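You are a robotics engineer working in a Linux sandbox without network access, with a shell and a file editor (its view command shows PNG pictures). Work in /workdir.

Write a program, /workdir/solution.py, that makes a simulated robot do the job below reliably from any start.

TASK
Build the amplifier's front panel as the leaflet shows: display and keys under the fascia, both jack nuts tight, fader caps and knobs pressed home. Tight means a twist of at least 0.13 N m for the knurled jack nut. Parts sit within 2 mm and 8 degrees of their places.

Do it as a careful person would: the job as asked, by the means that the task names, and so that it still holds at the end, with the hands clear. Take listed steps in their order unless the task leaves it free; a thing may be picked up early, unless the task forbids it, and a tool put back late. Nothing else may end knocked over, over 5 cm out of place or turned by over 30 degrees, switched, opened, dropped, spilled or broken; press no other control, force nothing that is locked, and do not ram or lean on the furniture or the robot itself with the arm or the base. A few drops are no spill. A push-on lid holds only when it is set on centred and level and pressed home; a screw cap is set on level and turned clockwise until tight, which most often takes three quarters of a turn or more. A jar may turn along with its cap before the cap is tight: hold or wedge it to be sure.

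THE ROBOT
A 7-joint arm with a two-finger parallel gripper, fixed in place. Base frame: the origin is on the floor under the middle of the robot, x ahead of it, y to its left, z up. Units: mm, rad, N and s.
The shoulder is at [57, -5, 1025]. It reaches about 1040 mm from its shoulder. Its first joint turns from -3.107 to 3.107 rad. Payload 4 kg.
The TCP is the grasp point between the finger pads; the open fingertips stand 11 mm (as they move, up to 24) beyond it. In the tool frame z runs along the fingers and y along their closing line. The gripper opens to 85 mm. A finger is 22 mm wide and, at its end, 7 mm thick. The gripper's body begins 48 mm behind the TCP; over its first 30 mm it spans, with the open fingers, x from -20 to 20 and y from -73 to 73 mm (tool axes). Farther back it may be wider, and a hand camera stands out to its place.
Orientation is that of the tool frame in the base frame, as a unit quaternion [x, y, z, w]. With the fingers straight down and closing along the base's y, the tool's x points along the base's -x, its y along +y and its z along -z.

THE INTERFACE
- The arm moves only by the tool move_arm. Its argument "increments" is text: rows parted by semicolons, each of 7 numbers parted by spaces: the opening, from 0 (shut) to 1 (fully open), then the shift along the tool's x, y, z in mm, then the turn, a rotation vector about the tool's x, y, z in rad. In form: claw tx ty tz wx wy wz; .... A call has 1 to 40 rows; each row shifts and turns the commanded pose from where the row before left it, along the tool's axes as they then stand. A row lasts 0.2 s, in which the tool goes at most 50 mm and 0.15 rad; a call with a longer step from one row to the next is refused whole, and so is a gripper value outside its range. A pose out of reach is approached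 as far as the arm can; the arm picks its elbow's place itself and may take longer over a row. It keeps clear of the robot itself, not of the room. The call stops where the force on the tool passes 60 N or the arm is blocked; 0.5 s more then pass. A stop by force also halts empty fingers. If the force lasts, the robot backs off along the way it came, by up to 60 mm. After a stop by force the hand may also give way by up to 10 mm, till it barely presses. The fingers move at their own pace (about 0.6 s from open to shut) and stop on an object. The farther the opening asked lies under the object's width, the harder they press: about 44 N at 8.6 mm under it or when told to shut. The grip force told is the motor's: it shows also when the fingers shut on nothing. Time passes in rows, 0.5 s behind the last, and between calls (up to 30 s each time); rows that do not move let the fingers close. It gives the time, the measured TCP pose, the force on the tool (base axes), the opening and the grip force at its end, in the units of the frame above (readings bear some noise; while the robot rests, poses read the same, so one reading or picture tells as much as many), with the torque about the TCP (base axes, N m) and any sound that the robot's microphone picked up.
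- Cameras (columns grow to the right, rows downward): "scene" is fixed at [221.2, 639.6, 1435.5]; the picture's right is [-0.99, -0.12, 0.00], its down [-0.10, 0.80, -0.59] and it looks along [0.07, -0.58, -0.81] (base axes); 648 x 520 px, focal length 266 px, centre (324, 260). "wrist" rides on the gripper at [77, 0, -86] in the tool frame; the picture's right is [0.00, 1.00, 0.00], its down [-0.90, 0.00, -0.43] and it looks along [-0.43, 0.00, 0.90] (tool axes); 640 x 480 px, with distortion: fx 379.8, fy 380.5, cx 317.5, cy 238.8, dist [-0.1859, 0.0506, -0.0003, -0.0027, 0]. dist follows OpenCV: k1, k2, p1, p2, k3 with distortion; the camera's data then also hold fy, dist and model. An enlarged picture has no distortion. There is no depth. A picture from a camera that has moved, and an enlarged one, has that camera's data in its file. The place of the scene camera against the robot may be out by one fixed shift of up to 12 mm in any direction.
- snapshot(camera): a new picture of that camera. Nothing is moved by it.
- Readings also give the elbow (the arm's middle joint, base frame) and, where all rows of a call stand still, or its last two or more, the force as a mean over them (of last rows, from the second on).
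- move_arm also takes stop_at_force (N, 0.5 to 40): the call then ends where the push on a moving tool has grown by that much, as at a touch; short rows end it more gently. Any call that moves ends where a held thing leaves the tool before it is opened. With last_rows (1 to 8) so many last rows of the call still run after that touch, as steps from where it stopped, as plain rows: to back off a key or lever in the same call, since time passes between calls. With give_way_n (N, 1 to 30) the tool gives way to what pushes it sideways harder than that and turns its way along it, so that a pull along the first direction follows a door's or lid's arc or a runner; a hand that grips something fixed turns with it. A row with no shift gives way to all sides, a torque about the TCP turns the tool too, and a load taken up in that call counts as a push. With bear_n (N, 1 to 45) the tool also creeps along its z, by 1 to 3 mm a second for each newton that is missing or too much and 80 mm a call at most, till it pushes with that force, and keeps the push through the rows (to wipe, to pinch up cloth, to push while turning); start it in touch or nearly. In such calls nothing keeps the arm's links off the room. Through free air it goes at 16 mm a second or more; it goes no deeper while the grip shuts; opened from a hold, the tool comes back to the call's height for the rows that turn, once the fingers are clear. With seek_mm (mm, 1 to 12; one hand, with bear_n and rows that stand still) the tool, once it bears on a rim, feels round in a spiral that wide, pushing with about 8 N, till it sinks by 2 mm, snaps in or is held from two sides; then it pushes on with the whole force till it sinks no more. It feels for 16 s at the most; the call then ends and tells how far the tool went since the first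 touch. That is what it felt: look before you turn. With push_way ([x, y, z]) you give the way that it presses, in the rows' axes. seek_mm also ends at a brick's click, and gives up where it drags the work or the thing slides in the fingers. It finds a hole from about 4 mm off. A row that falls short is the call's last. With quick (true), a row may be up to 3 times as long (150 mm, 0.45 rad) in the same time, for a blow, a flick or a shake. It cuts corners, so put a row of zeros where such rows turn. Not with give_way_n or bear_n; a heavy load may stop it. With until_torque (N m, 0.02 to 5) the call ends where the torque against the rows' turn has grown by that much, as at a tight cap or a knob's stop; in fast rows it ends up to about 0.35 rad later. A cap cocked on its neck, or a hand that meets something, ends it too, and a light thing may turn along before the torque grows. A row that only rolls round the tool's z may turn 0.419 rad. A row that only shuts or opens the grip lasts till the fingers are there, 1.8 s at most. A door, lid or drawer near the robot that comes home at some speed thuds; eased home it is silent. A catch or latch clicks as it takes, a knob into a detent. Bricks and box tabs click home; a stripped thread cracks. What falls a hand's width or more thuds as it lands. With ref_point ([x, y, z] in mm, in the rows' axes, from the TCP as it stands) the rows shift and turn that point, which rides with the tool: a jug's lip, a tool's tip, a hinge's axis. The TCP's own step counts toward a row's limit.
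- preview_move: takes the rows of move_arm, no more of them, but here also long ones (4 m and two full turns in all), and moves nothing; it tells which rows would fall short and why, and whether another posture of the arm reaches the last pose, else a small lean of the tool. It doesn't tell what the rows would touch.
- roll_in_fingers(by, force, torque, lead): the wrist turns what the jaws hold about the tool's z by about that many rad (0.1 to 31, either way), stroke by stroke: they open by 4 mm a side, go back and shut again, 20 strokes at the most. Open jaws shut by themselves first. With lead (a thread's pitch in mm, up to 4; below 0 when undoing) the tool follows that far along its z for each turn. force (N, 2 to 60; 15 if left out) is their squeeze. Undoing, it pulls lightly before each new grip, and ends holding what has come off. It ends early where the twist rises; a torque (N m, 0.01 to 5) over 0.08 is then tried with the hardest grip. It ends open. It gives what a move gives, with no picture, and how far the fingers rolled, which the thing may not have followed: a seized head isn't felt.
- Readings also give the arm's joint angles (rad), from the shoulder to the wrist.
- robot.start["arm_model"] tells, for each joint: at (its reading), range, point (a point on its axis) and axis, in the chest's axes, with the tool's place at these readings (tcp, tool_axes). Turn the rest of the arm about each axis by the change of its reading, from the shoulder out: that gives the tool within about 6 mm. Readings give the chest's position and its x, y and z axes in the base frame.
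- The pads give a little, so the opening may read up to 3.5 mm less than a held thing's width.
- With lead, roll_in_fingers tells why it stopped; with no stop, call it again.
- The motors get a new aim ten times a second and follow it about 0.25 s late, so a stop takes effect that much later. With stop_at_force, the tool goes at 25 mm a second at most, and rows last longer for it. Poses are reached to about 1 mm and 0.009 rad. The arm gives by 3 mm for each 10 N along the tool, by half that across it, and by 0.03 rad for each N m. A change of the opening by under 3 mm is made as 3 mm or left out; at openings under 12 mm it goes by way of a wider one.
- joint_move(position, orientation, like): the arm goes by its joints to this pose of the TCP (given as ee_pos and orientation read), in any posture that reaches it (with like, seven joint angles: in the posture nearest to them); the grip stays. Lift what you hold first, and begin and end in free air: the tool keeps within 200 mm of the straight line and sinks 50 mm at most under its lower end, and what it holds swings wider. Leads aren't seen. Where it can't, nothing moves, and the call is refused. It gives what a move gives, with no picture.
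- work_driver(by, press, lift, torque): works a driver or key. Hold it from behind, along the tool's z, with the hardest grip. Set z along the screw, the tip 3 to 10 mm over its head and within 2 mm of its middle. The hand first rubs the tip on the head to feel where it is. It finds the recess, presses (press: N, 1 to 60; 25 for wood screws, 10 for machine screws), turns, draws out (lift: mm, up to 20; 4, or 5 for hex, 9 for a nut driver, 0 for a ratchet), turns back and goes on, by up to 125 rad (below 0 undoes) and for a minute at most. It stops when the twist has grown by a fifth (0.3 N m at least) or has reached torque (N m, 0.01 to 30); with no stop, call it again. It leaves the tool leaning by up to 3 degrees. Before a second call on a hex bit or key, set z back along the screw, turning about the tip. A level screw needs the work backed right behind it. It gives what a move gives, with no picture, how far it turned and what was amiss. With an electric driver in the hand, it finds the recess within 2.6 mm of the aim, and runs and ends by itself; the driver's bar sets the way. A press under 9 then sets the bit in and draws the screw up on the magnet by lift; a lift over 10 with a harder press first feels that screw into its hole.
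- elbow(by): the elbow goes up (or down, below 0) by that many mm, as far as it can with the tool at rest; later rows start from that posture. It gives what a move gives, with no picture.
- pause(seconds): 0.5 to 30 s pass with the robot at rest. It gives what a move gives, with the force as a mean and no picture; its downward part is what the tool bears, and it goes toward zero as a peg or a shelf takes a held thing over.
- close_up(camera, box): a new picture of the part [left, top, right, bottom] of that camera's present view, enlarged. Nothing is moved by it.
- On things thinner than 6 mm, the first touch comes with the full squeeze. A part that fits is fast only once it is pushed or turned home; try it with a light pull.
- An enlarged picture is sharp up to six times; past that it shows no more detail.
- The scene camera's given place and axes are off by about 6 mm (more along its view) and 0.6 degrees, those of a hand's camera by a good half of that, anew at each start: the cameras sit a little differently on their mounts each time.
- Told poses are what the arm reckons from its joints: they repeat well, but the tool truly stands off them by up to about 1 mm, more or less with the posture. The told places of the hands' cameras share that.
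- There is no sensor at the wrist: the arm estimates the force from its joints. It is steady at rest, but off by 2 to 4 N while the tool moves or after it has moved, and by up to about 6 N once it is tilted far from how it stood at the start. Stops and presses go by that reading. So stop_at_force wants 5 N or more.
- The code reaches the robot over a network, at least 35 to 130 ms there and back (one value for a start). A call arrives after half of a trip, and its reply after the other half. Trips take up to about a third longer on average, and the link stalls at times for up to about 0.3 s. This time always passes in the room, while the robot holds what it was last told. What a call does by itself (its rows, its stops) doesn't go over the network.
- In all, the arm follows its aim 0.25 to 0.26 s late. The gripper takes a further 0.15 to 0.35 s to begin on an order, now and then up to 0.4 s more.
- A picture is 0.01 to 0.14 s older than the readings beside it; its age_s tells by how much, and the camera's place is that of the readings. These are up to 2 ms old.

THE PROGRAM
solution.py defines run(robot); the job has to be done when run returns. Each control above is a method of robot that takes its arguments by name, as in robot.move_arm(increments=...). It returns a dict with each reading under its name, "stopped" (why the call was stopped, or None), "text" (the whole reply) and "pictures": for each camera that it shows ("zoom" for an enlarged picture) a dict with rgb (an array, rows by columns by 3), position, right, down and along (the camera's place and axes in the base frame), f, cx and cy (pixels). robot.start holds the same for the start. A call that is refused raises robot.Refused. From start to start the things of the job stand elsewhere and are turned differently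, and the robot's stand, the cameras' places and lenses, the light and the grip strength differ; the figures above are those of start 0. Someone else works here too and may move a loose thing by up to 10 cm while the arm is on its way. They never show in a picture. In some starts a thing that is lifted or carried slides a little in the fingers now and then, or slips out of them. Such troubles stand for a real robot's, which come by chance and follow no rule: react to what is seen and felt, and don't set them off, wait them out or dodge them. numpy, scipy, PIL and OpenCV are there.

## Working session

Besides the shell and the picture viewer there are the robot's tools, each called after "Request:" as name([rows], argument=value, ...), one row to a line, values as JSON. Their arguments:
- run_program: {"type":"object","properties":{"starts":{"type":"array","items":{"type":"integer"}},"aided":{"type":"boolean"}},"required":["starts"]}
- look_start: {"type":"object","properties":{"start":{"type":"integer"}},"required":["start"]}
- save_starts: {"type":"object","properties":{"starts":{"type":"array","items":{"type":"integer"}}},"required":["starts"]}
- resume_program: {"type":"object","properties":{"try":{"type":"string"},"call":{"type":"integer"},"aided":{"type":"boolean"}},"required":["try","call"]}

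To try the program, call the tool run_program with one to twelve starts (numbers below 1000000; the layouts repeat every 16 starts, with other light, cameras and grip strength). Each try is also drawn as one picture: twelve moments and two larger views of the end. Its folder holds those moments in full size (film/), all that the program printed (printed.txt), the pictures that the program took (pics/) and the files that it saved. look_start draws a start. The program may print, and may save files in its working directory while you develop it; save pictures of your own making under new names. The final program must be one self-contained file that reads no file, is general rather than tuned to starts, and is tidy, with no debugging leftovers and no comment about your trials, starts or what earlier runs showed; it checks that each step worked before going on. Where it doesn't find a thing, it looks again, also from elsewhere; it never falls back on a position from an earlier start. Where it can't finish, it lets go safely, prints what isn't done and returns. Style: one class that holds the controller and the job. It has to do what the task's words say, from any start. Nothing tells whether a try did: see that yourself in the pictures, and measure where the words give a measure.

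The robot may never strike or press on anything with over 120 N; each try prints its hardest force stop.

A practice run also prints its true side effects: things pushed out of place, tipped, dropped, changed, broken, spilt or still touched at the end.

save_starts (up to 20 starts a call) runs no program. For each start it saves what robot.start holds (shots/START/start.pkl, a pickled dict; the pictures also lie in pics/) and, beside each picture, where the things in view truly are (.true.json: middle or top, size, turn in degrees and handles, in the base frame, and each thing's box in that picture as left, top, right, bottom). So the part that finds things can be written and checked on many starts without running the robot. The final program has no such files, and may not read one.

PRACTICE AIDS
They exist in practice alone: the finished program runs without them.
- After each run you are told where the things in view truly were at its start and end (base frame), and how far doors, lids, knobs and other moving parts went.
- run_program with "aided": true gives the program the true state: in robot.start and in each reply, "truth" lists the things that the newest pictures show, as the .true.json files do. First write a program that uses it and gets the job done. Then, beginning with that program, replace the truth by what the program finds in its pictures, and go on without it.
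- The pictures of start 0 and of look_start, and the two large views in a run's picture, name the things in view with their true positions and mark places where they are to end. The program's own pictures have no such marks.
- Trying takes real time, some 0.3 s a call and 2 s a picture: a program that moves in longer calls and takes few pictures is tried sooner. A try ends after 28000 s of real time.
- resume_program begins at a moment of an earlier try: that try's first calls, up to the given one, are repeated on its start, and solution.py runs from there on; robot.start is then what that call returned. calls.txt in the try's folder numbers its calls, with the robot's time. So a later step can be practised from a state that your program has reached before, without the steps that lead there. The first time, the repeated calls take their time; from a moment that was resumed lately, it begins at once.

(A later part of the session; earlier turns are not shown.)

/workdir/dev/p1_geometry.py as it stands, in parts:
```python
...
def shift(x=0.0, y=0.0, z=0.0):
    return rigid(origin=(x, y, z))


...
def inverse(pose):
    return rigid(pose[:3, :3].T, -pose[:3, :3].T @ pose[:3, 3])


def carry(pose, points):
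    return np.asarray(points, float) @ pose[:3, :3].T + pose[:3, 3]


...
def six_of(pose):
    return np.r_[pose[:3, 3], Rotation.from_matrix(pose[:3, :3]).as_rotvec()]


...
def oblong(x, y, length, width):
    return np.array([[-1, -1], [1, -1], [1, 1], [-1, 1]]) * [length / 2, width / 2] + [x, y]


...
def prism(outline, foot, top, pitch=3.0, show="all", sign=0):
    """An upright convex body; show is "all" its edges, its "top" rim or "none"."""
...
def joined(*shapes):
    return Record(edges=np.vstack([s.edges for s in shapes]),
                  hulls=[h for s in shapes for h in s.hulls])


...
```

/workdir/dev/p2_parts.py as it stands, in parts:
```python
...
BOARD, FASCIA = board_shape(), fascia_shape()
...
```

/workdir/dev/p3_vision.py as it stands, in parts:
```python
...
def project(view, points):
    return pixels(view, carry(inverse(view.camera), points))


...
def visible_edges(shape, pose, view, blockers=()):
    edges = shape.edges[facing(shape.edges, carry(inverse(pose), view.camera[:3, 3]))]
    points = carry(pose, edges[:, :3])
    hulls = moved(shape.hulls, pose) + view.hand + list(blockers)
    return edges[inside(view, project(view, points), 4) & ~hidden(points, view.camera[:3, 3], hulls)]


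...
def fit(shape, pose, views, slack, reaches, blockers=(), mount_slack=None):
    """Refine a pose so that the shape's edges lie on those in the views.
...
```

Request:
run_program(starts=[16,17,18,19,20,21,22,23], aided=true)

```text
start 16: the program ran to its end; ended at 47 s after 30 calls; force stops 0; side effects: none; picture: runs/009_start16/film.png
truly, at the start (base frame, mm): fascia plate middle [499.0, 289.0, 766.0], turned -39.0 degrees; display module middle [319.0, 229.0, 749.0], turned 131.0 degrees; key cap middle [393.0, 570.0, 758.0], turned -39.0 degrees; key cap middle [432.0, 538.0, 758.0], turned -34.0 degrees; key cap middle [339.0, 543.0, 758.0], turned -44.0 degrees; key cap middle [400.0, 518.0, 758.0], turned -86.0 degrees; knurled jack nut middle [273.0, 487.0, 753.0], turned -39.0 degrees; knurled jack nut middle [324.0, 446.0, 753.0], turned -39.0 degrees; fader cap middle [354.0, 311.0, 756.0], turned -3.0 degrees; fader cap middle [384.0, 283.0, 756.0], turned -75.0 degrees; fader cap middle [439.0, 215.0, 756.0], turned -35.0 degrees; fader cap middle [481.0, 181.0, 756.0], turned -43.0 degrees; fader cap middle [524.0, 146.0, 756.0], turned -39.0 degrees; tone knob middle [721.0, 204.0, 758.0], turned -39.0 degrees; tone knob middle [758.0, 148.0, 758.0], turned -39.0 degrees; tone knob middle [682.0, 133.0, 758.0], turned -39.0 degrees
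truly, at the end (base frame, mm): fascia plate middle [499.0, 289.0, 766.0], turned -39.0 degrees; display module middle [319.0, 229.0, 749.0], turned 131.0 degrees; key cap middle [368.0, 612.0, 758.0], turned 7.0 degrees; key cap middle [393.0, 570.0, 758.0], turned -39.0 degrees; key cap middle [432.0, 538.0, 758.0], turned -34.0 degrees; key cap middle [339.0, 543.0, 758.0], turned -44.0 degrees; key cap middle [400.0, 518.0, 758.0], turned -86.0 degrees; fader cap middle [384.0, 283.0, 756.0], turned -75.0 degrees; tone knob middle [758.0, 148.0, 758.0], turned -39.0 degrees; tone knob middle [682.0, 133.0, 758.0], turned -39.0 degrees; volume knob middle [784.0, 250.0, 759.0], turned -39.0 degrees; control board middle [581.0, 389.0, 776.0], turned -39.0 degrees; blue job board middle [521.0, 316.0, 749.0], turned -39.0 degrees; front panel leaflet middle [814.0, 486.0, 873.0], turned -35.0 degrees
panel [579.21 384.73 751.36  -0.    -0.    -0.68] 0.9465116279069767 407 [0.595, 0.581, -0.059, 1.056, -0.005, 1.361, 0.264] 0.27436146642944714
cal [581.71 385.89 748.7   -4.98  -1.6  -39.08] 0.7274783264229174 1930 [ 1.35 -1.71  2.28  5.37  1.46 -2.62] [0.618, 0.881, -0.019, 1.03, 0.017, 1.23, 0.25]
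[1.098, 0.194, -0.12, 2.08, 0.175, 0.639, -0.449]

start 17: the program ran to its end; ended at 48 s after 30 calls; force stops 0; side effects: none; picture: runs/009_start17/film.png
truly, at the start (base frame, mm): fascia plate middle [544.0, 237.0, 766.0], turned -40.0 degrees; display module middle [291.0, 271.0, 752.0], turned 126.0 degrees; key cap middle [402.0, 551.0, 758.0], turned -45.0 degrees; key cap middle [440.0, 519.0, 758.0], turned -40.0 degrees; key cap middle [466.0, 498.0, 758.0], turned -21.0 degrees; key cap middle [386.0, 492.0, 758.0], turned -45.0 degrees; key cap middle [434.0, 465.0, 758.0], turned -169.0 degrees; knurled jack nut middle [320.0, 437.0, 753.0], turned -40.0 degrees; knurled jack nut middle [379.0, 387.0, 753.0], turned 72.0 degrees; tone knob middle [785.0, 97.0, 758.0], turned 142.0 degrees; tone knob middle [725.0, 80.0, 758.0], turned -40.0 degrees; volume knob middle [828.0, 196.0, 759.0], turned -40.0 degrees; polishing cloth middle [208.0, 676.0, 754.0], its own corners [[96.0, 722.0, 741.0], [187.0, 700.0, 741.0], [367.0, 712.0, 741.0], [197.0, 589.0, 741.0]], 35% lying open; spray bottle middle [-143.0, 686.0, 791.0], turned -40.0 degrees
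truly, at the end (base frame, mm): fascia plate middle [544.0, 237.0, 766.0], turned -40.0 degrees; display module middle [291.0, 271.0, 752.0], turned 126.0 degrees; key cap middle [402.0, 551.0, 758.0], turned -45.0 degrees; key cap middle [440.0, 519.0, 758.0], turned -40.0 degrees; key cap middle [466.0, 498.0, 758.0], turned -21.0 degrees; key cap middle [386.0, 492.0, 758.0], turned -45.0 degrees; tone knob middle [785.0, 97.0, 758.0], turned 142.0 degrees; tone knob middle [725.0, 80.0, 758.0], turned -40.0 degrees; volume knob middle [828.0, 196.0, 759.0], turned -40.0 degrees; control board middle [627.0, 337.0, 776.0], turned -40.0 degrees; blue job board middle [566.0, 264.0, 749.0], turned -40.0 degrees; front panel leaflet middle [864.0, 459.0, 873.0], turned -34.0 degrees
panel [623.19 334.33 741.29  -0.     0.    -0.69] 0.9013761467889908 393 [0.492, 0.635, -0.028, 0.958, -0.037, 1.412, 0.365] 0.36179955424409854
cal [624.28 333.06 747.97  -2.95  -0.63 -39.81] 0.6821793416572077 1803 [ 0.73  2.26 -5.2   2.12  2.17  1.88] [0.51, 0.916, -0.023, 0.991, 0.017, 1.234, 0.347]
[0.892, 0.14, -0.131, 2.145, 0.094, 0.611, -0.211]

start 18: the program ran to its end; ended at 44 s after 30 calls; force stops 0; side effects: none; picture: runs/009_start18/film.png
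truly, at the start (base frame, mm): fascia plate middle [312.0, 455.0, 766.0], turned 2.0 degrees; display module middle [-50.0, 437.0, 753.0], turned 45.0 degrees; key cap middle [-3.0, 594.0, 758.0], turned -3.0 degrees; key cap middle [47.0, 596.0, 758.0], turned 2.0 degrees; key cap middle [97.0, 598.0, 758.0], turned 7.0 degrees; key cap middle [24.0, 540.0, 758.0], turned -3.0 degrees; key cap middle [74.0, 542.0, 758.0], turned 2.0 degrees; knurled jack nut middle [12.0, 455.0, 753.0], turned 2.0 degrees; knurled jack nut middle [69.0, 445.0, 753.0], turned 61.0 degrees; fader cap middle [220.0, 361.0, 756.0], turned -16.0 degrees; fader cap middle [260.0, 358.0, 756.0], turned 2.0 degrees; fader cap middle [303.0, 365.0, 756.0], turned -86.0 degrees; fader cap middle [370.0, 362.0, 756.0], turned -2.0 degrees; fader cap middle [425.0, 364.0, 756.0], turned 2.0 degrees; tone knob middle [534.0, 537.0, 758.0], turned 2.0 degrees; tone knob middle [600.0, 520.0, 758.0], turned 2.0 degrees
truly, at the end (base frame, mm): fascia plate middle [312.0, 455.0, 766.0], turned 2.0 degrees; display module middle [-50.0, 437.0, 753.0], turned 45.0 degrees; key cap middle [-3.0, 594.0, 758.0], turned -3.0 degrees; key cap middle [47.0, 596.0, 758.0], turned 2.0 degrees; key cap middle [97.0, 598.0, 758.0], turned 7.0 degrees; key cap middle [24.0, 540.0, 758.0], turned -3.0 degrees; key cap middle [74.0, 542.0, 758.0], turned 2.0 degrees; knurled jack nut middle [12.0, 455.0, 753.0], turned 2.0 degrees; knurled jack nut middle [69.0, 445.0, 753.0], turned 61.0 degrees; fader cap middle [220.0, 361.0, 756.0], turned -16.0 degrees; fader cap middle [260.0, 358.0, 756.0], turned 2.0 degrees; fader cap middle [303.0, 365.0, 756.0], turned -86.0 degrees; tone knob middle [534.0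, 537.0, 758.0], turned 2.0 degrees; tone knob middle [600.0, 520.0, 758.0], turned 2.0 degrees; tone knob middle [552.0, 458.0, 758.0], turned 2.0 degrees; volume knob middle [552.0, 613.0, 759.0], turned 2.0 degrees
panel [306.7  581.96 754.06   0.    -0.     0.03] 0.8977272727272727 395 [1.047, 0.588, -0.044, 1.044, -0.049, 1.386, 0.531] 0.5328100683260691
cal [307.4  584.96 748.16   0.06  -0.97   1.56] 0.8323895809739524 2205 [ 1.33 -4.02  4.52  3.53 -2.08  1.72] [1.143, 0.846, -0.014, 1.091, 0.009, 1.204, 0.445]
[1.403, 0.049, -0.188, 2.251, 0.016, 0.59, -0.003]

start 19: the program ran to its end; ended at 50 s after 30 calls; force stops 0; side effects: none; picture: runs/009_start19/film.png
truly, at the start (base frame, mm): fascia plate middle [607.0, 174.0, 766.0], turned -44.0 degrees; display module middle [542.0, 551.0, 747.0], turned 103.0 degrees; key cap middle [498.0, 487.0, 758.0], turned 8.0 degrees; key cap middle [524.0, 462.0, 758.0], turned -44.0 degrees; key cap middle [560.0, 428.0, 758.0], turned -39.0 degrees; key cap middle [448.0, 446.0, 758.0], turned -3.0 degrees; key cap middle [504.0, 405.0, 758.0], turned -44.0 degrees; knurled jack nut middle [399.0, 405.0, 753.0], turned 112.0 degrees; knurled jack nut middle [445.0, 344.0, 753.0], turned -44.0 degrees; fader cap middle [462.0, 182.0, 756.0], turned -48.0 degrees; fader cap middle [501.0, 144.0, 756.0], turned -44.0 degrees; fader cap middle [531.0, 118.0, 756.0], turned -104.0 degrees; fader cap middle [581.0, 67.0, 756.0], turned -48.0 degrees; fader cap middle [620.0, 29.0, 756.0], turned -44.0 degrees; tone knob middle [821.0, 72.0, 758.0], turned -44.0 degrees; tone knob middle [854.0, 12.0, 758.0], turned -44.0 degrees
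truly, at the end (base frame, mm): fascia plate middle [607.0, 174.0, 766.0], turned -44.0 degrees; display module middle [542.0, 551.0, 747.0], turned 103.0 degrees; key cap middle [498.0, 487.0, 758.0], turned 8.0 degrees; key cap middle [524.0, 462.0, 758.0], turned -44.0 degrees; key cap middle [560.0, 428.0, 758.0], turned -39.0 degrees; key cap middle [448.0, 446.0, 758.0], turned -3.0 degrees; key cap middle [504.0, 405.0, 758.0], turned -44.0 degrees; knurled jack nut middle [399.0, 405.0, 753.0], turned 112.0 degrees; knurled jack nut middle [445.0, 344.0, 753.0], turned -44.0 degrees; fader cap middle [462.0, 182.0, 756.0], turned -48.0 degrees; fader cap middle [501.0, 144.0, 756.0], turned -44.0 degrees; fader cap middle [531.0, 118.0, 756.0], turned -104.0 degrees; volume knob middle [889.0, 89.0, 759.0], turned 102.0 degrees; control board middle [697.0, 267.0, 776.0], turned -44.0 degrees; polishing cloth middle [303.0, 635.0, 754.0], its own corners [[195.0, 689.0, 741.0], [284.0, 661.0, 741.0], [464.0, 660.0, 741.0], [286.0, 550.0, 741.0]], 35% lying open; blue job board middle [631.0, 199.0, 749.0], turned -44.0 degrees
panel [661.77 568.63 728.84  -0.    -0.    -0.5 ] 0.16627634660421545 71 [0.719, 0.892, -0.08, 0.524, 0.009, 1.424, 0.363] 0.37127847317175827
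cal [662.48 568.33 727.97   0.48   0.15 -28.81] 0.13646616541353385 363 [ 0.04  0.78 -0.02 -1.59 -0.36  0.55] [0.73, 1.201, -0.073, 0.468, 0.07, 1.225, 0.304]
[1.007, 0.51, -0.103, 1.667, 0.084, 0.714, -0.08]

start 20: the program ran to its end; ended at 49 s after 30 calls; force stops 0; side effects: none; picture: runs/009_start20/film.png
truly, at the start (base frame, mm): fascia plate middle [581.0, 187.0, 766.0], turned -47.0 degrees; display module middle [370.0, 185.0, 747.0], turned -39.0 degrees; key cap middle [480.0, 517.0, 758.0], turned -52.0 degrees; key cap middle [514.0, 480.0, 758.0], turned -47.0 degrees; key cap middle [548.0, 443.0, 758.0], turned -42.0 degrees; key cap middle [457.0, 461.0, 758.0], turned -52.0 degrees; key cap middle [492.0, 406.0, 758.0], turned 148.0 degrees; knurled jack nut middle [385.0, 414.0, 753.0], turned -47.0 degrees; knurled jack nut middle [429.0, 367.0, 753.0], turned -47.0 degrees; fader cap middle [436.0, 203.0, 756.0], turned -51.0 degrees; fader cap middle [474.0, 163.0, 756.0], turned -47.0 degrees; fader cap middle [511.0, 123.0, 756.0], turned -43.0 degrees; fader cap middle [548.0, 82.0, 756.0], turned -51.0 degrees; fader cap middle [566.0, 48.0, 756.0], turned -157.0 degrees; tone knob middle [789.0, 73.0, 758.0], turned -47.0 degrees; tone knob middle [830.0, -2.0, 758.0], turned 22.0 degrees
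truly, at the end (base frame, mm): fascia plate middle [581.0, 187.0, 766.0], turned -47.0 degrees; display module middle [370.0, 185.0, 747.0], turned -39.0 degrees; key cap middle [480.0, 517.0, 758.0], turned -52.0 degrees; key cap middle [514.0, 480.0, 758.0], turned -47.0 degrees; key cap middle [548.0, 443.0, 758.0], turned -42.0 degrees; key cap middle [457.0, 461.0, 758.0], turned -52.0 degrees; key cap middle [492.0, 406.0, 758.0], turned 148.0 degrees; knurled jack nut middle [385.0, 414.0, 753.0], turned -47.0 degrees; knurled jack nut middle [429.0, 367.0, 753.0], turned -47.0 degrees; fader cap middle [436.0, 203.0, 756.0], turned -51.0 degrees; fader cap middle [474.0, 163.0, 756.0], turned -47.0 degrees; fader cap middle [511.0, 123.0, 756.0], turned -43.0 degrees; fader cap middle [548.0, 82.0, 756.0], turned -51.0 degrees; fader cap middle [566.0, 48.0, 756.0], turned -157.0 degrees; volume knob middle [857.0, 109.0, 759.0], turned -47.0 degrees; control board middle [676.0, 275.0, 776.0], turned -47.0 degrees
panel [677.95 275.69 744.08  -0.     0.    -0.83] 0.8815489749430524 387 [0.307, 0.654, -0.04, 0.927, -0.033, 1.426, 0.394] 0.3981646993179934
cal [676.34 276.01 748.51   0.31  -0.3  -47.45] 0.9121417797888386 2419 [-1.85  3.45 -3.28  4.45  0.34  2.81] [0.398, 0.974, -0.016, 0.859, 0.009, 1.309, 0.339]
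[0.805, 0.188, -0.098, 2.084, 0.101, 0.621, -0.232]

start 21: the program ran to its end; ended at 47 s after 30 calls; force stops 0; side effects: none; picture: runs/009_start21/film.png
truly, at the start (base frame, mm): fascia plate middle [529.0, 132.0, 766.0], turned -51.0 degrees; display module middle [383.0, 434.0, 758.0], turned 31.0 degrees; key cap middle [448.0, 466.0, 758.0], turned -56.0 degrees; key cap middle [480.0, 428.0, 758.0], turned -51.0 degrees; key cap middle [512.0, 389.0, 758.0], turned -46.0 degrees; key cap middle [422.0, 412.0, 758.0], turned -56.0 degrees; key cap middle [453.0, 373.0, 758.0], turned -51.0 degrees; knurled jack nut middle [346.0, 370.0, 753.0], turned -51.0 degrees; knurled jack nut middle [380.0, 334.0, 753.0], turned 22.0 degrees; fader cap middle [386.0, 156.0, 756.0], turned -55.0 degrees; fader cap middle [421.0, 114.0, 756.0], turned -51.0 degrees; fader cap middle [456.0, 71.0, 756.0], turned -47.0 degrees; fader cap middle [491.0, 29.0, 756.0], turned -55.0 degrees; fader cap middle [519.0, 5.0, 756.0], turned 154.0 degrees; tone knob middle [730.0, 5.0, 758.0], turned -51.0 degrees; tone knob middle [756.0, -57.0, 758.0], turned -51.0 degrees
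truly, at the end (base frame, mm): fascia plate middle [529.0, 132.0, 766.0], turned -51.0 degrees; display module middle [383.0, 434.0, 758.0], turned 31.0 degrees; key cap middle [448.0, 466.0, 758.0], turned -56.0 degrees; key cap middle [480.0, 428.0, 758.0], turned -51.0 degrees; key cap middle [512.0, 389.0, 758.0], turned -46.0 degrees; key cap middle [453.0, 373.0, 758.0], turned -51.0 degrees; fader cap middle [386.0, 156.0, 756.0], turned -55.0 degrees; fader cap middle [421.0, 114.0, 756.0], turned -51.0 degrees; fader cap middle [456.0, 71.0, 756.0], turned -47.0 degrees; fader cap middle [491.0, 29.0, 756.0], turned -55.0 degrees; fader cap middle [519.0, 5.0, 756.0], turned 154.0 degrees; tone knob middle [730.0, 5.0, 758.0], turned -51.0 degrees; tone knob middle [756.0, -57.0, 758.0], turned -51.0 degrees; tone knob middle [678.0, -57.0, 758.0], turned -51.0 degrees; volume knob middle [804.0, 56.0, 759.0], turned 156.0 degrees; control board middle [630.0, 214.0, 776.0], turned -51.0 degrees
panel [628.22 215.16 743.81   0.     0.    -0.88] 0.9495412844036697 414 [0.26, 0.447, -0.056, 1.278, -0.031, 1.281, 0.398] 0.3994999804169515
cal [630.13 214.28 748.54  -0.68   0.42 -50.67] 0.8942380591357089 2359 [ 0.26  1.31 -4.73  2.2   3.74  0.67] [0.339, 0.799, -0.014, 1.225, 0.009, 1.119, 0.332]
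[0.735, 0.065, -0.208, 2.231, 0.131, 0.607, -0.351]

start 22: the program ran to its end; ended at 46 s after 30 calls; force stops 0; side effects: none; picture: runs/009_start22/film.png
truly, at the start (base frame, mm): fascia plate middle [318.0, 400.0, 766.0], turned -6.0 degrees; display module middle [108.0, 304.0, 758.0], turned -156.0 degrees; key cap middle [126.0, 572.0, 758.0], turned -1.0 degrees; key cap middle [45.0, 526.0, 758.0], turned -11.0 degrees; key cap middle [79.0, 517.0, 758.0], turned 81.0 degrees; fader cap middle [198.0, 317.0, 756.0], turned -10.0 degrees; fader cap middle [253.0, 311.0, 756.0], turned -6.0 degrees; fader cap middle [307.0, 305.0, 756.0], turned -2.0 degrees; fader cap middle [362.0, 299.0, 756.0], turned -10.0 degrees; fader cap middle [417.0, 293.0, 756.0], turned -6.0 degrees; tone knob middle [550.0, 449.0, 758.0], turned -6.0 degrees; tone knob middle [605.0, 429.0, 758.0], turned 80.0 degrees; tone knob middle [556.0, 358.0, 758.0], turned 136.0 degrees; volume knob middle [557.0, 511.0, 759.0], turned 126.0 degrees; blue job board middle [322.0, 434.0, 749.0], turned -6.0 degrees; control board middle [332.0, 529.0, 776.0], turned -6.0 degrees
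truly, at the end (base frame, mm): fascia plate middle [318.0, 400.0, 766.0], turned -6.0 degrees; display module middle [108.0, 304.0, 758.0], turned -156.0 degrees; key cap middle [27.0, 583.0, 758.0], turned -11.0 degrees; key cap middle [76.0, 578.0, 758.0], turned -6.0 degrees; key cap middle [126.0, 572.0, 758.0], turned -1.0 degrees; key cap middle [45.0, 526.0, 758.0], turned -11.0 degrees; key cap middle [79.0, 517.0, 758.0], turned 81.0 degrees; fader cap middle [198.0, 317.0, 756.0], turned -10.0 degrees; fader cap middle [253.0, 311.0, 756.0], turned -6.0 degrees; fader cap middle [307.0, 305.0, 756.0], turned -2.0 degrees; fader cap middle [362.0, 299.0, 756.0], turned -10.0 degrees; fader cap middle [417.0, 293.0, 756.0], turned -6.0 degrees; tone knob middle [550.0, 449.0, 758.0], turned -6.0 degrees; tone knob middle [605.0, 429.0, 758.0], turned 80.0 degrees; tone knob middle [556.0, 358.0, 758.0], turned 136.0 degrees; volume knob middle [557.0, 511.0, 759.0], turned 126.0 degrees
panel [330.94 528.07 748.18  -0.    -0.    -0.11] 0.9287356321839081 404 [1.016, 0.44, -0.021, 1.288, -0.054, 1.281, 0.443] 0.4304193476144008
cal [332.17 528.45 748.93  -2.18   1.27  -6.26] 0.8527957398250285 2242 [ 0.98 -1.34 -0.69 -3.7   1.09 -3.52] [1.054, 0.763, -0.045, 1.292, 0.031, 1.087, 0.358]
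[1.393, 0.01, -0.262, 2.292, 0.084, 0.595, -0.257]

start 23: the program ran to its end; ended at 48 s after 30 calls; force stops 0; side effects: none; picture: runs/009_start23/film.png
truly, at the start (base frame, mm): fascia plate middle [564.0, 163.0, 766.0], turned -42.0 degrees; display module middle [358.0, 157.0, 753.0], turned -70.0 degrees; key cap middle [432.0, 482.0, 758.0], turned -47.0 degrees; key cap middle [469.0, 448.0, 758.0], turned -42.0 degrees; key cap middle [507.0, 415.0, 758.0], turned -37.0 degrees; key cap middle [414.0, 424.0, 758.0], turned -47.0 degrees; key cap middle [451.0, 391.0, 758.0], turned -42.0 degrees; knurled jack nut middle [346.0, 370.0, 753.0], turned -42.0 degrees; knurled jack nut middle [377.0, 337.0, 753.0], turned -75.0 degrees; fader cap middle [433.0, 156.0, 756.0], turned -116.0 degrees; fader cap middle [483.0, 128.0, 756.0], turned 128.0 degrees; fader cap middle [500.0, 92.0, 756.0], turned -38.0 degrees; fader cap middle [542.0, 56.0, 756.0], turned -46.0 degrees; fader cap middle [589.0, 34.0, 756.0], turned -41.0 degrees; tone knob middle [782.0, 70.0, 758.0], turned -42.0 degrees; tone knob middle [817.0, 12.0, 758.0], turned -42.0 degrees
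truly, at the end (base frame, mm): fascia plate middle [564.0, 163.0, 766.0], turned -42.0 degrees; display module middle [358.0, 157.0, 753.0], turned -70.0 degrees; key cap middle [432.0, 482.0, 758.0], turned -47.0 degrees; key cap middle [469.0, 448.0, 758.0], turned -42.0 degrees; key cap middle [507.0, 415.0, 758.0], turned -37.0 degrees; key cap middle [414.0, 424.0, 758.0], turned -47.0 degrees; key cap middle [451.0, 391.0, 758.0], turned -42.0 degrees; knurled jack nut middle [346.0, 370.0, 753.0], turned -42.0 degrees; knurled jack nut middle [377.0, 337.0, 753.0], turned -75.0 degrees; fader cap middle [433.0, 156.0, 756.0], turned -116.0 degrees; fader cap middle [483.0, 128.0, 756.0], turned 128.0 degrees; fader cap middle [500.0, 92.0, 756.0], turned -38.0 degrees; fader cap middle [542.0, 56.0, 756.0], turned -46.0 degrees; fader cap middle [589.0, 34.0, 756.0], turned -41.0 degrees; tone knob middle [782.0, 70.0, 758.0], turned -42.0 degrees; tone knob middle [817.0, 12.0, 758.0], turned -42.0 degrees
panel [650.94 259.3  745.3    0.     0.    -0.73] 0.897025171624714 392 [0.286, 0.557, -0.059, 1.098, -0.038, 1.361, 0.506] 0.5124841721057742
cal [651.29 259.07 748.9   -2.15  -1.86 -42.06] 0.7466012084592145 1977 [-1.4   0.78 -2.86  2.04  3.36  6.68] [0.389, 0.89, -0.012, 1.031, 0.005, 1.22, 0.438]
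[0.667, 0.073, -0.159, 2.225, 0.017, 0.59, -0.003]
```

```bash
cd /workdir; mkdir -p dev/sv; for d in runs/008_start9 runs/009_start*; do cp $d/data.pkl dev/sv/${d##*start}.pkl; done
cat > dev/lib.py <<'EOF'
import pickle,json,time,glob,os
for _f in sorted(glob.glob('/workdir/dev/p[0-9]_*.py')): exec(compile(open(_f).read(),_f,'exec'))
np.set_printoptions(precision=2, suppress=True, linewidth=200)
def fat(d):
    v=Record(**d); v.rgb=v.rgb.astype(np.float32); v.cache={}; return v
def load(s):
    D=pickle.load(open(f'/workdir/dev/sv/{s}.pkl','rb'))
    D['cal']=[fat(v) for v in D['cal']]; D['views']=[fat(v) for v in D['views']]; D['leaf']=fat(D['leaf']); return D
def draw(v,items,sc=1):
    im=cv2.resize(v.rgb.astype(np.uint8),None,fx=sc,fy=sc,interpolation=cv2.INTER_CUBIC)
    for shape,pose in items:
        e=visible_edges(shape,pose,v)
        for p in project(v,carry(pose,e[:,:3])):
            cv2.circle(im,(int(round((p[0]+.5)*sc*16-8)),int(round((p[1]+.5)*sc*16-8))),14,(255,0,255),-1,cv2.LINE_AA,4)
    return im
def save(f,im): cv2.imwrite(f,np.ascontiguousarray(im[...,::-1]).astype(np.uint8))
def tile(ims,cols,size=None):
    ims=[cv2.resize(np.asarray(i,np.uint8),size,interpolation=cv2.INTER_AREA) if size else np.asarray(i,np.uint8) for i in ims]
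    ims+=[np.zeros_like(ims[0])]*(-len(ims)%cols)
    return np.vstack([np.hstack(ims[i:i+cols]) for i in range(0,len(ims),cols)])
S=np.array([1,1,1,1e3,1e3,1e3])
EOF
cat > dev/t2.py <<'EOF'
from lib import *
for s in (16,17,20,23,9):
    D=load(s); print(s, D['cal'][0].focal, D['cal'][0].centre)
    for v in D['cal']:
        f=fit(BOARD,D['panel'],[v],(5,5,5,.03,.03,.03),(3,2,1.5,1,.8))
        print('   ',six_of(inverse(D['panel'])@f.pose@shift(z=30))*S-[0,0,30,0,0,0],round(f.support,2))
EOF
python3 dev/t2.py
```

```text
16 [379.8 380.5] [317.5 238.8]
    [ 0.56 -0.12 -0.88  1.41 -8.56 -1.48] 0.43
    [ 0.11  0.12 -0.18  7.5   2.25 -1.21] 0.9
    [-0.3   0.15  1.07  2.58  3.11  0.04] 0.9
    [ 0.13  0.22 -0.33  2.08  0.57 -0.39] 0.95
    [-0.59  0.13  0.96  2.    2.47  0.42] 0.91
    [-0.11 -1.98  0.08 11.17  0.85 -2.45] 0.45
    [-0.08  0.08  0.25  2.13  2.13  0.03] 0.93
17 [379.8 380.5] [317.5 238.8]
    [ -0.09  -0.11  -0.71  -0.8  -14.66  -2.5 ] 0.34
    [ 0.09 -0.14  0.15  0.33 -0.12 -0.07] 0.91
    [ 0.   -0.16  0.89 -1.71 -0.48  0.06] 0.91
    [-0.14  0.21 -1.3  -0.5   0.31 -0.15] 0.94
    [-0.03 -0.   -0.05  0.62 -0.28 -0.34] 0.92
    [ -0.15  -0.8   -0.11 -10.86  -8.9   -6.05] 0.29
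    [ 0.02  0.27 -0.14 -0.55 -0.18 -0.5 ] 0.96
20 [379.8 380.5] [317.5 238.8]
    [-0.14 -0.11 -0.41  0.43  1.42  1.89] 0.9
    [ 0.06  0.29  0.36  0.26 -1.08 -0.48] 0.9
    [-0.06 -0.15 -0.09  1.36 -0.52  0.06] 0.92
    [ 0.09  0.31  0.01 -3.7  -0.09 -0.42] 0.95
    [-0.02 -0.19 -0.31 -1.38 -0.58  0.03] 0.91
    [ 0.16 -0.1  -0.34 -1.11 -1.17  0.24] 0.96
    [ 0.06  0.07  0.29  0.81 -0.5   0.72] 0.93
23 [379.8 380.5] [317.5 238.8]
    [-0.1  -0.05  0.    1.97 -1.74  0.18] 0.9
    [-0.22  0.85 -0.83  0.65 -1.35 -0.34] 0.93
    [-0.41  0.22  0.13 -1.21 -0.38 -1.09] 0.89
    [ 0.19  0.09 -0.    0.49  0.9   0.36] 0.94
    [ 1.64 -0.14  1.29 -1.37 -4.97 -0.75] 0.92
    [ 0.17 -0.19 -0.44 -0.43 -3.29 -1.1 ] 0.95
    [ 0.07  0.11  0.14  0.87  0.27 -0.19] 0.95
9 [379.8 380.5] [317.5 238.8]
    [-0.11 -0.01 -0.67  0.09  2.93  0.35] 0.92
    [ 0.43  0.06  1.15  2.11 -0.62  0.67] 0.92
    [-0.14 -0.08  0.04 -2.4  -1.18 -0.27] 0.93
    [ 0.06  0.11  0.16 -1.84 -1.11  0.2 ] 0.97
    [ 0.15 -0.09 -0.34 -1.29 -1.21 -0.02] 0.93
    [-0.11  0.02  0.2  -0.17  2.79  0.73] 0.95
    [-0.05 -0.06 -0.03 -0.31 -0.4   0.57] 0.96
```

```bash
cd /workdir; cat > dev/t3.py <<'EOF'
from lib import *
ims=[]
for s in (20,21):
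    D=load(s); v=D['cal'][-1]; v.hand=[]
    sh=joined(*[prism(oblong(0,side*(42.6+3.5),22,7),11-37.5,11,2) for side in(-1,1)])
    im=draw(v,[(sh,v.tool)],3)
    ims.append(np.hstack([im[860:1440,250:750],im[860:1440,1200:1700]]))
save('/workdir/pics/o.png',np.vstack(ims))
EOF
python3 dev/t3.py
```

```text
(no output)
```

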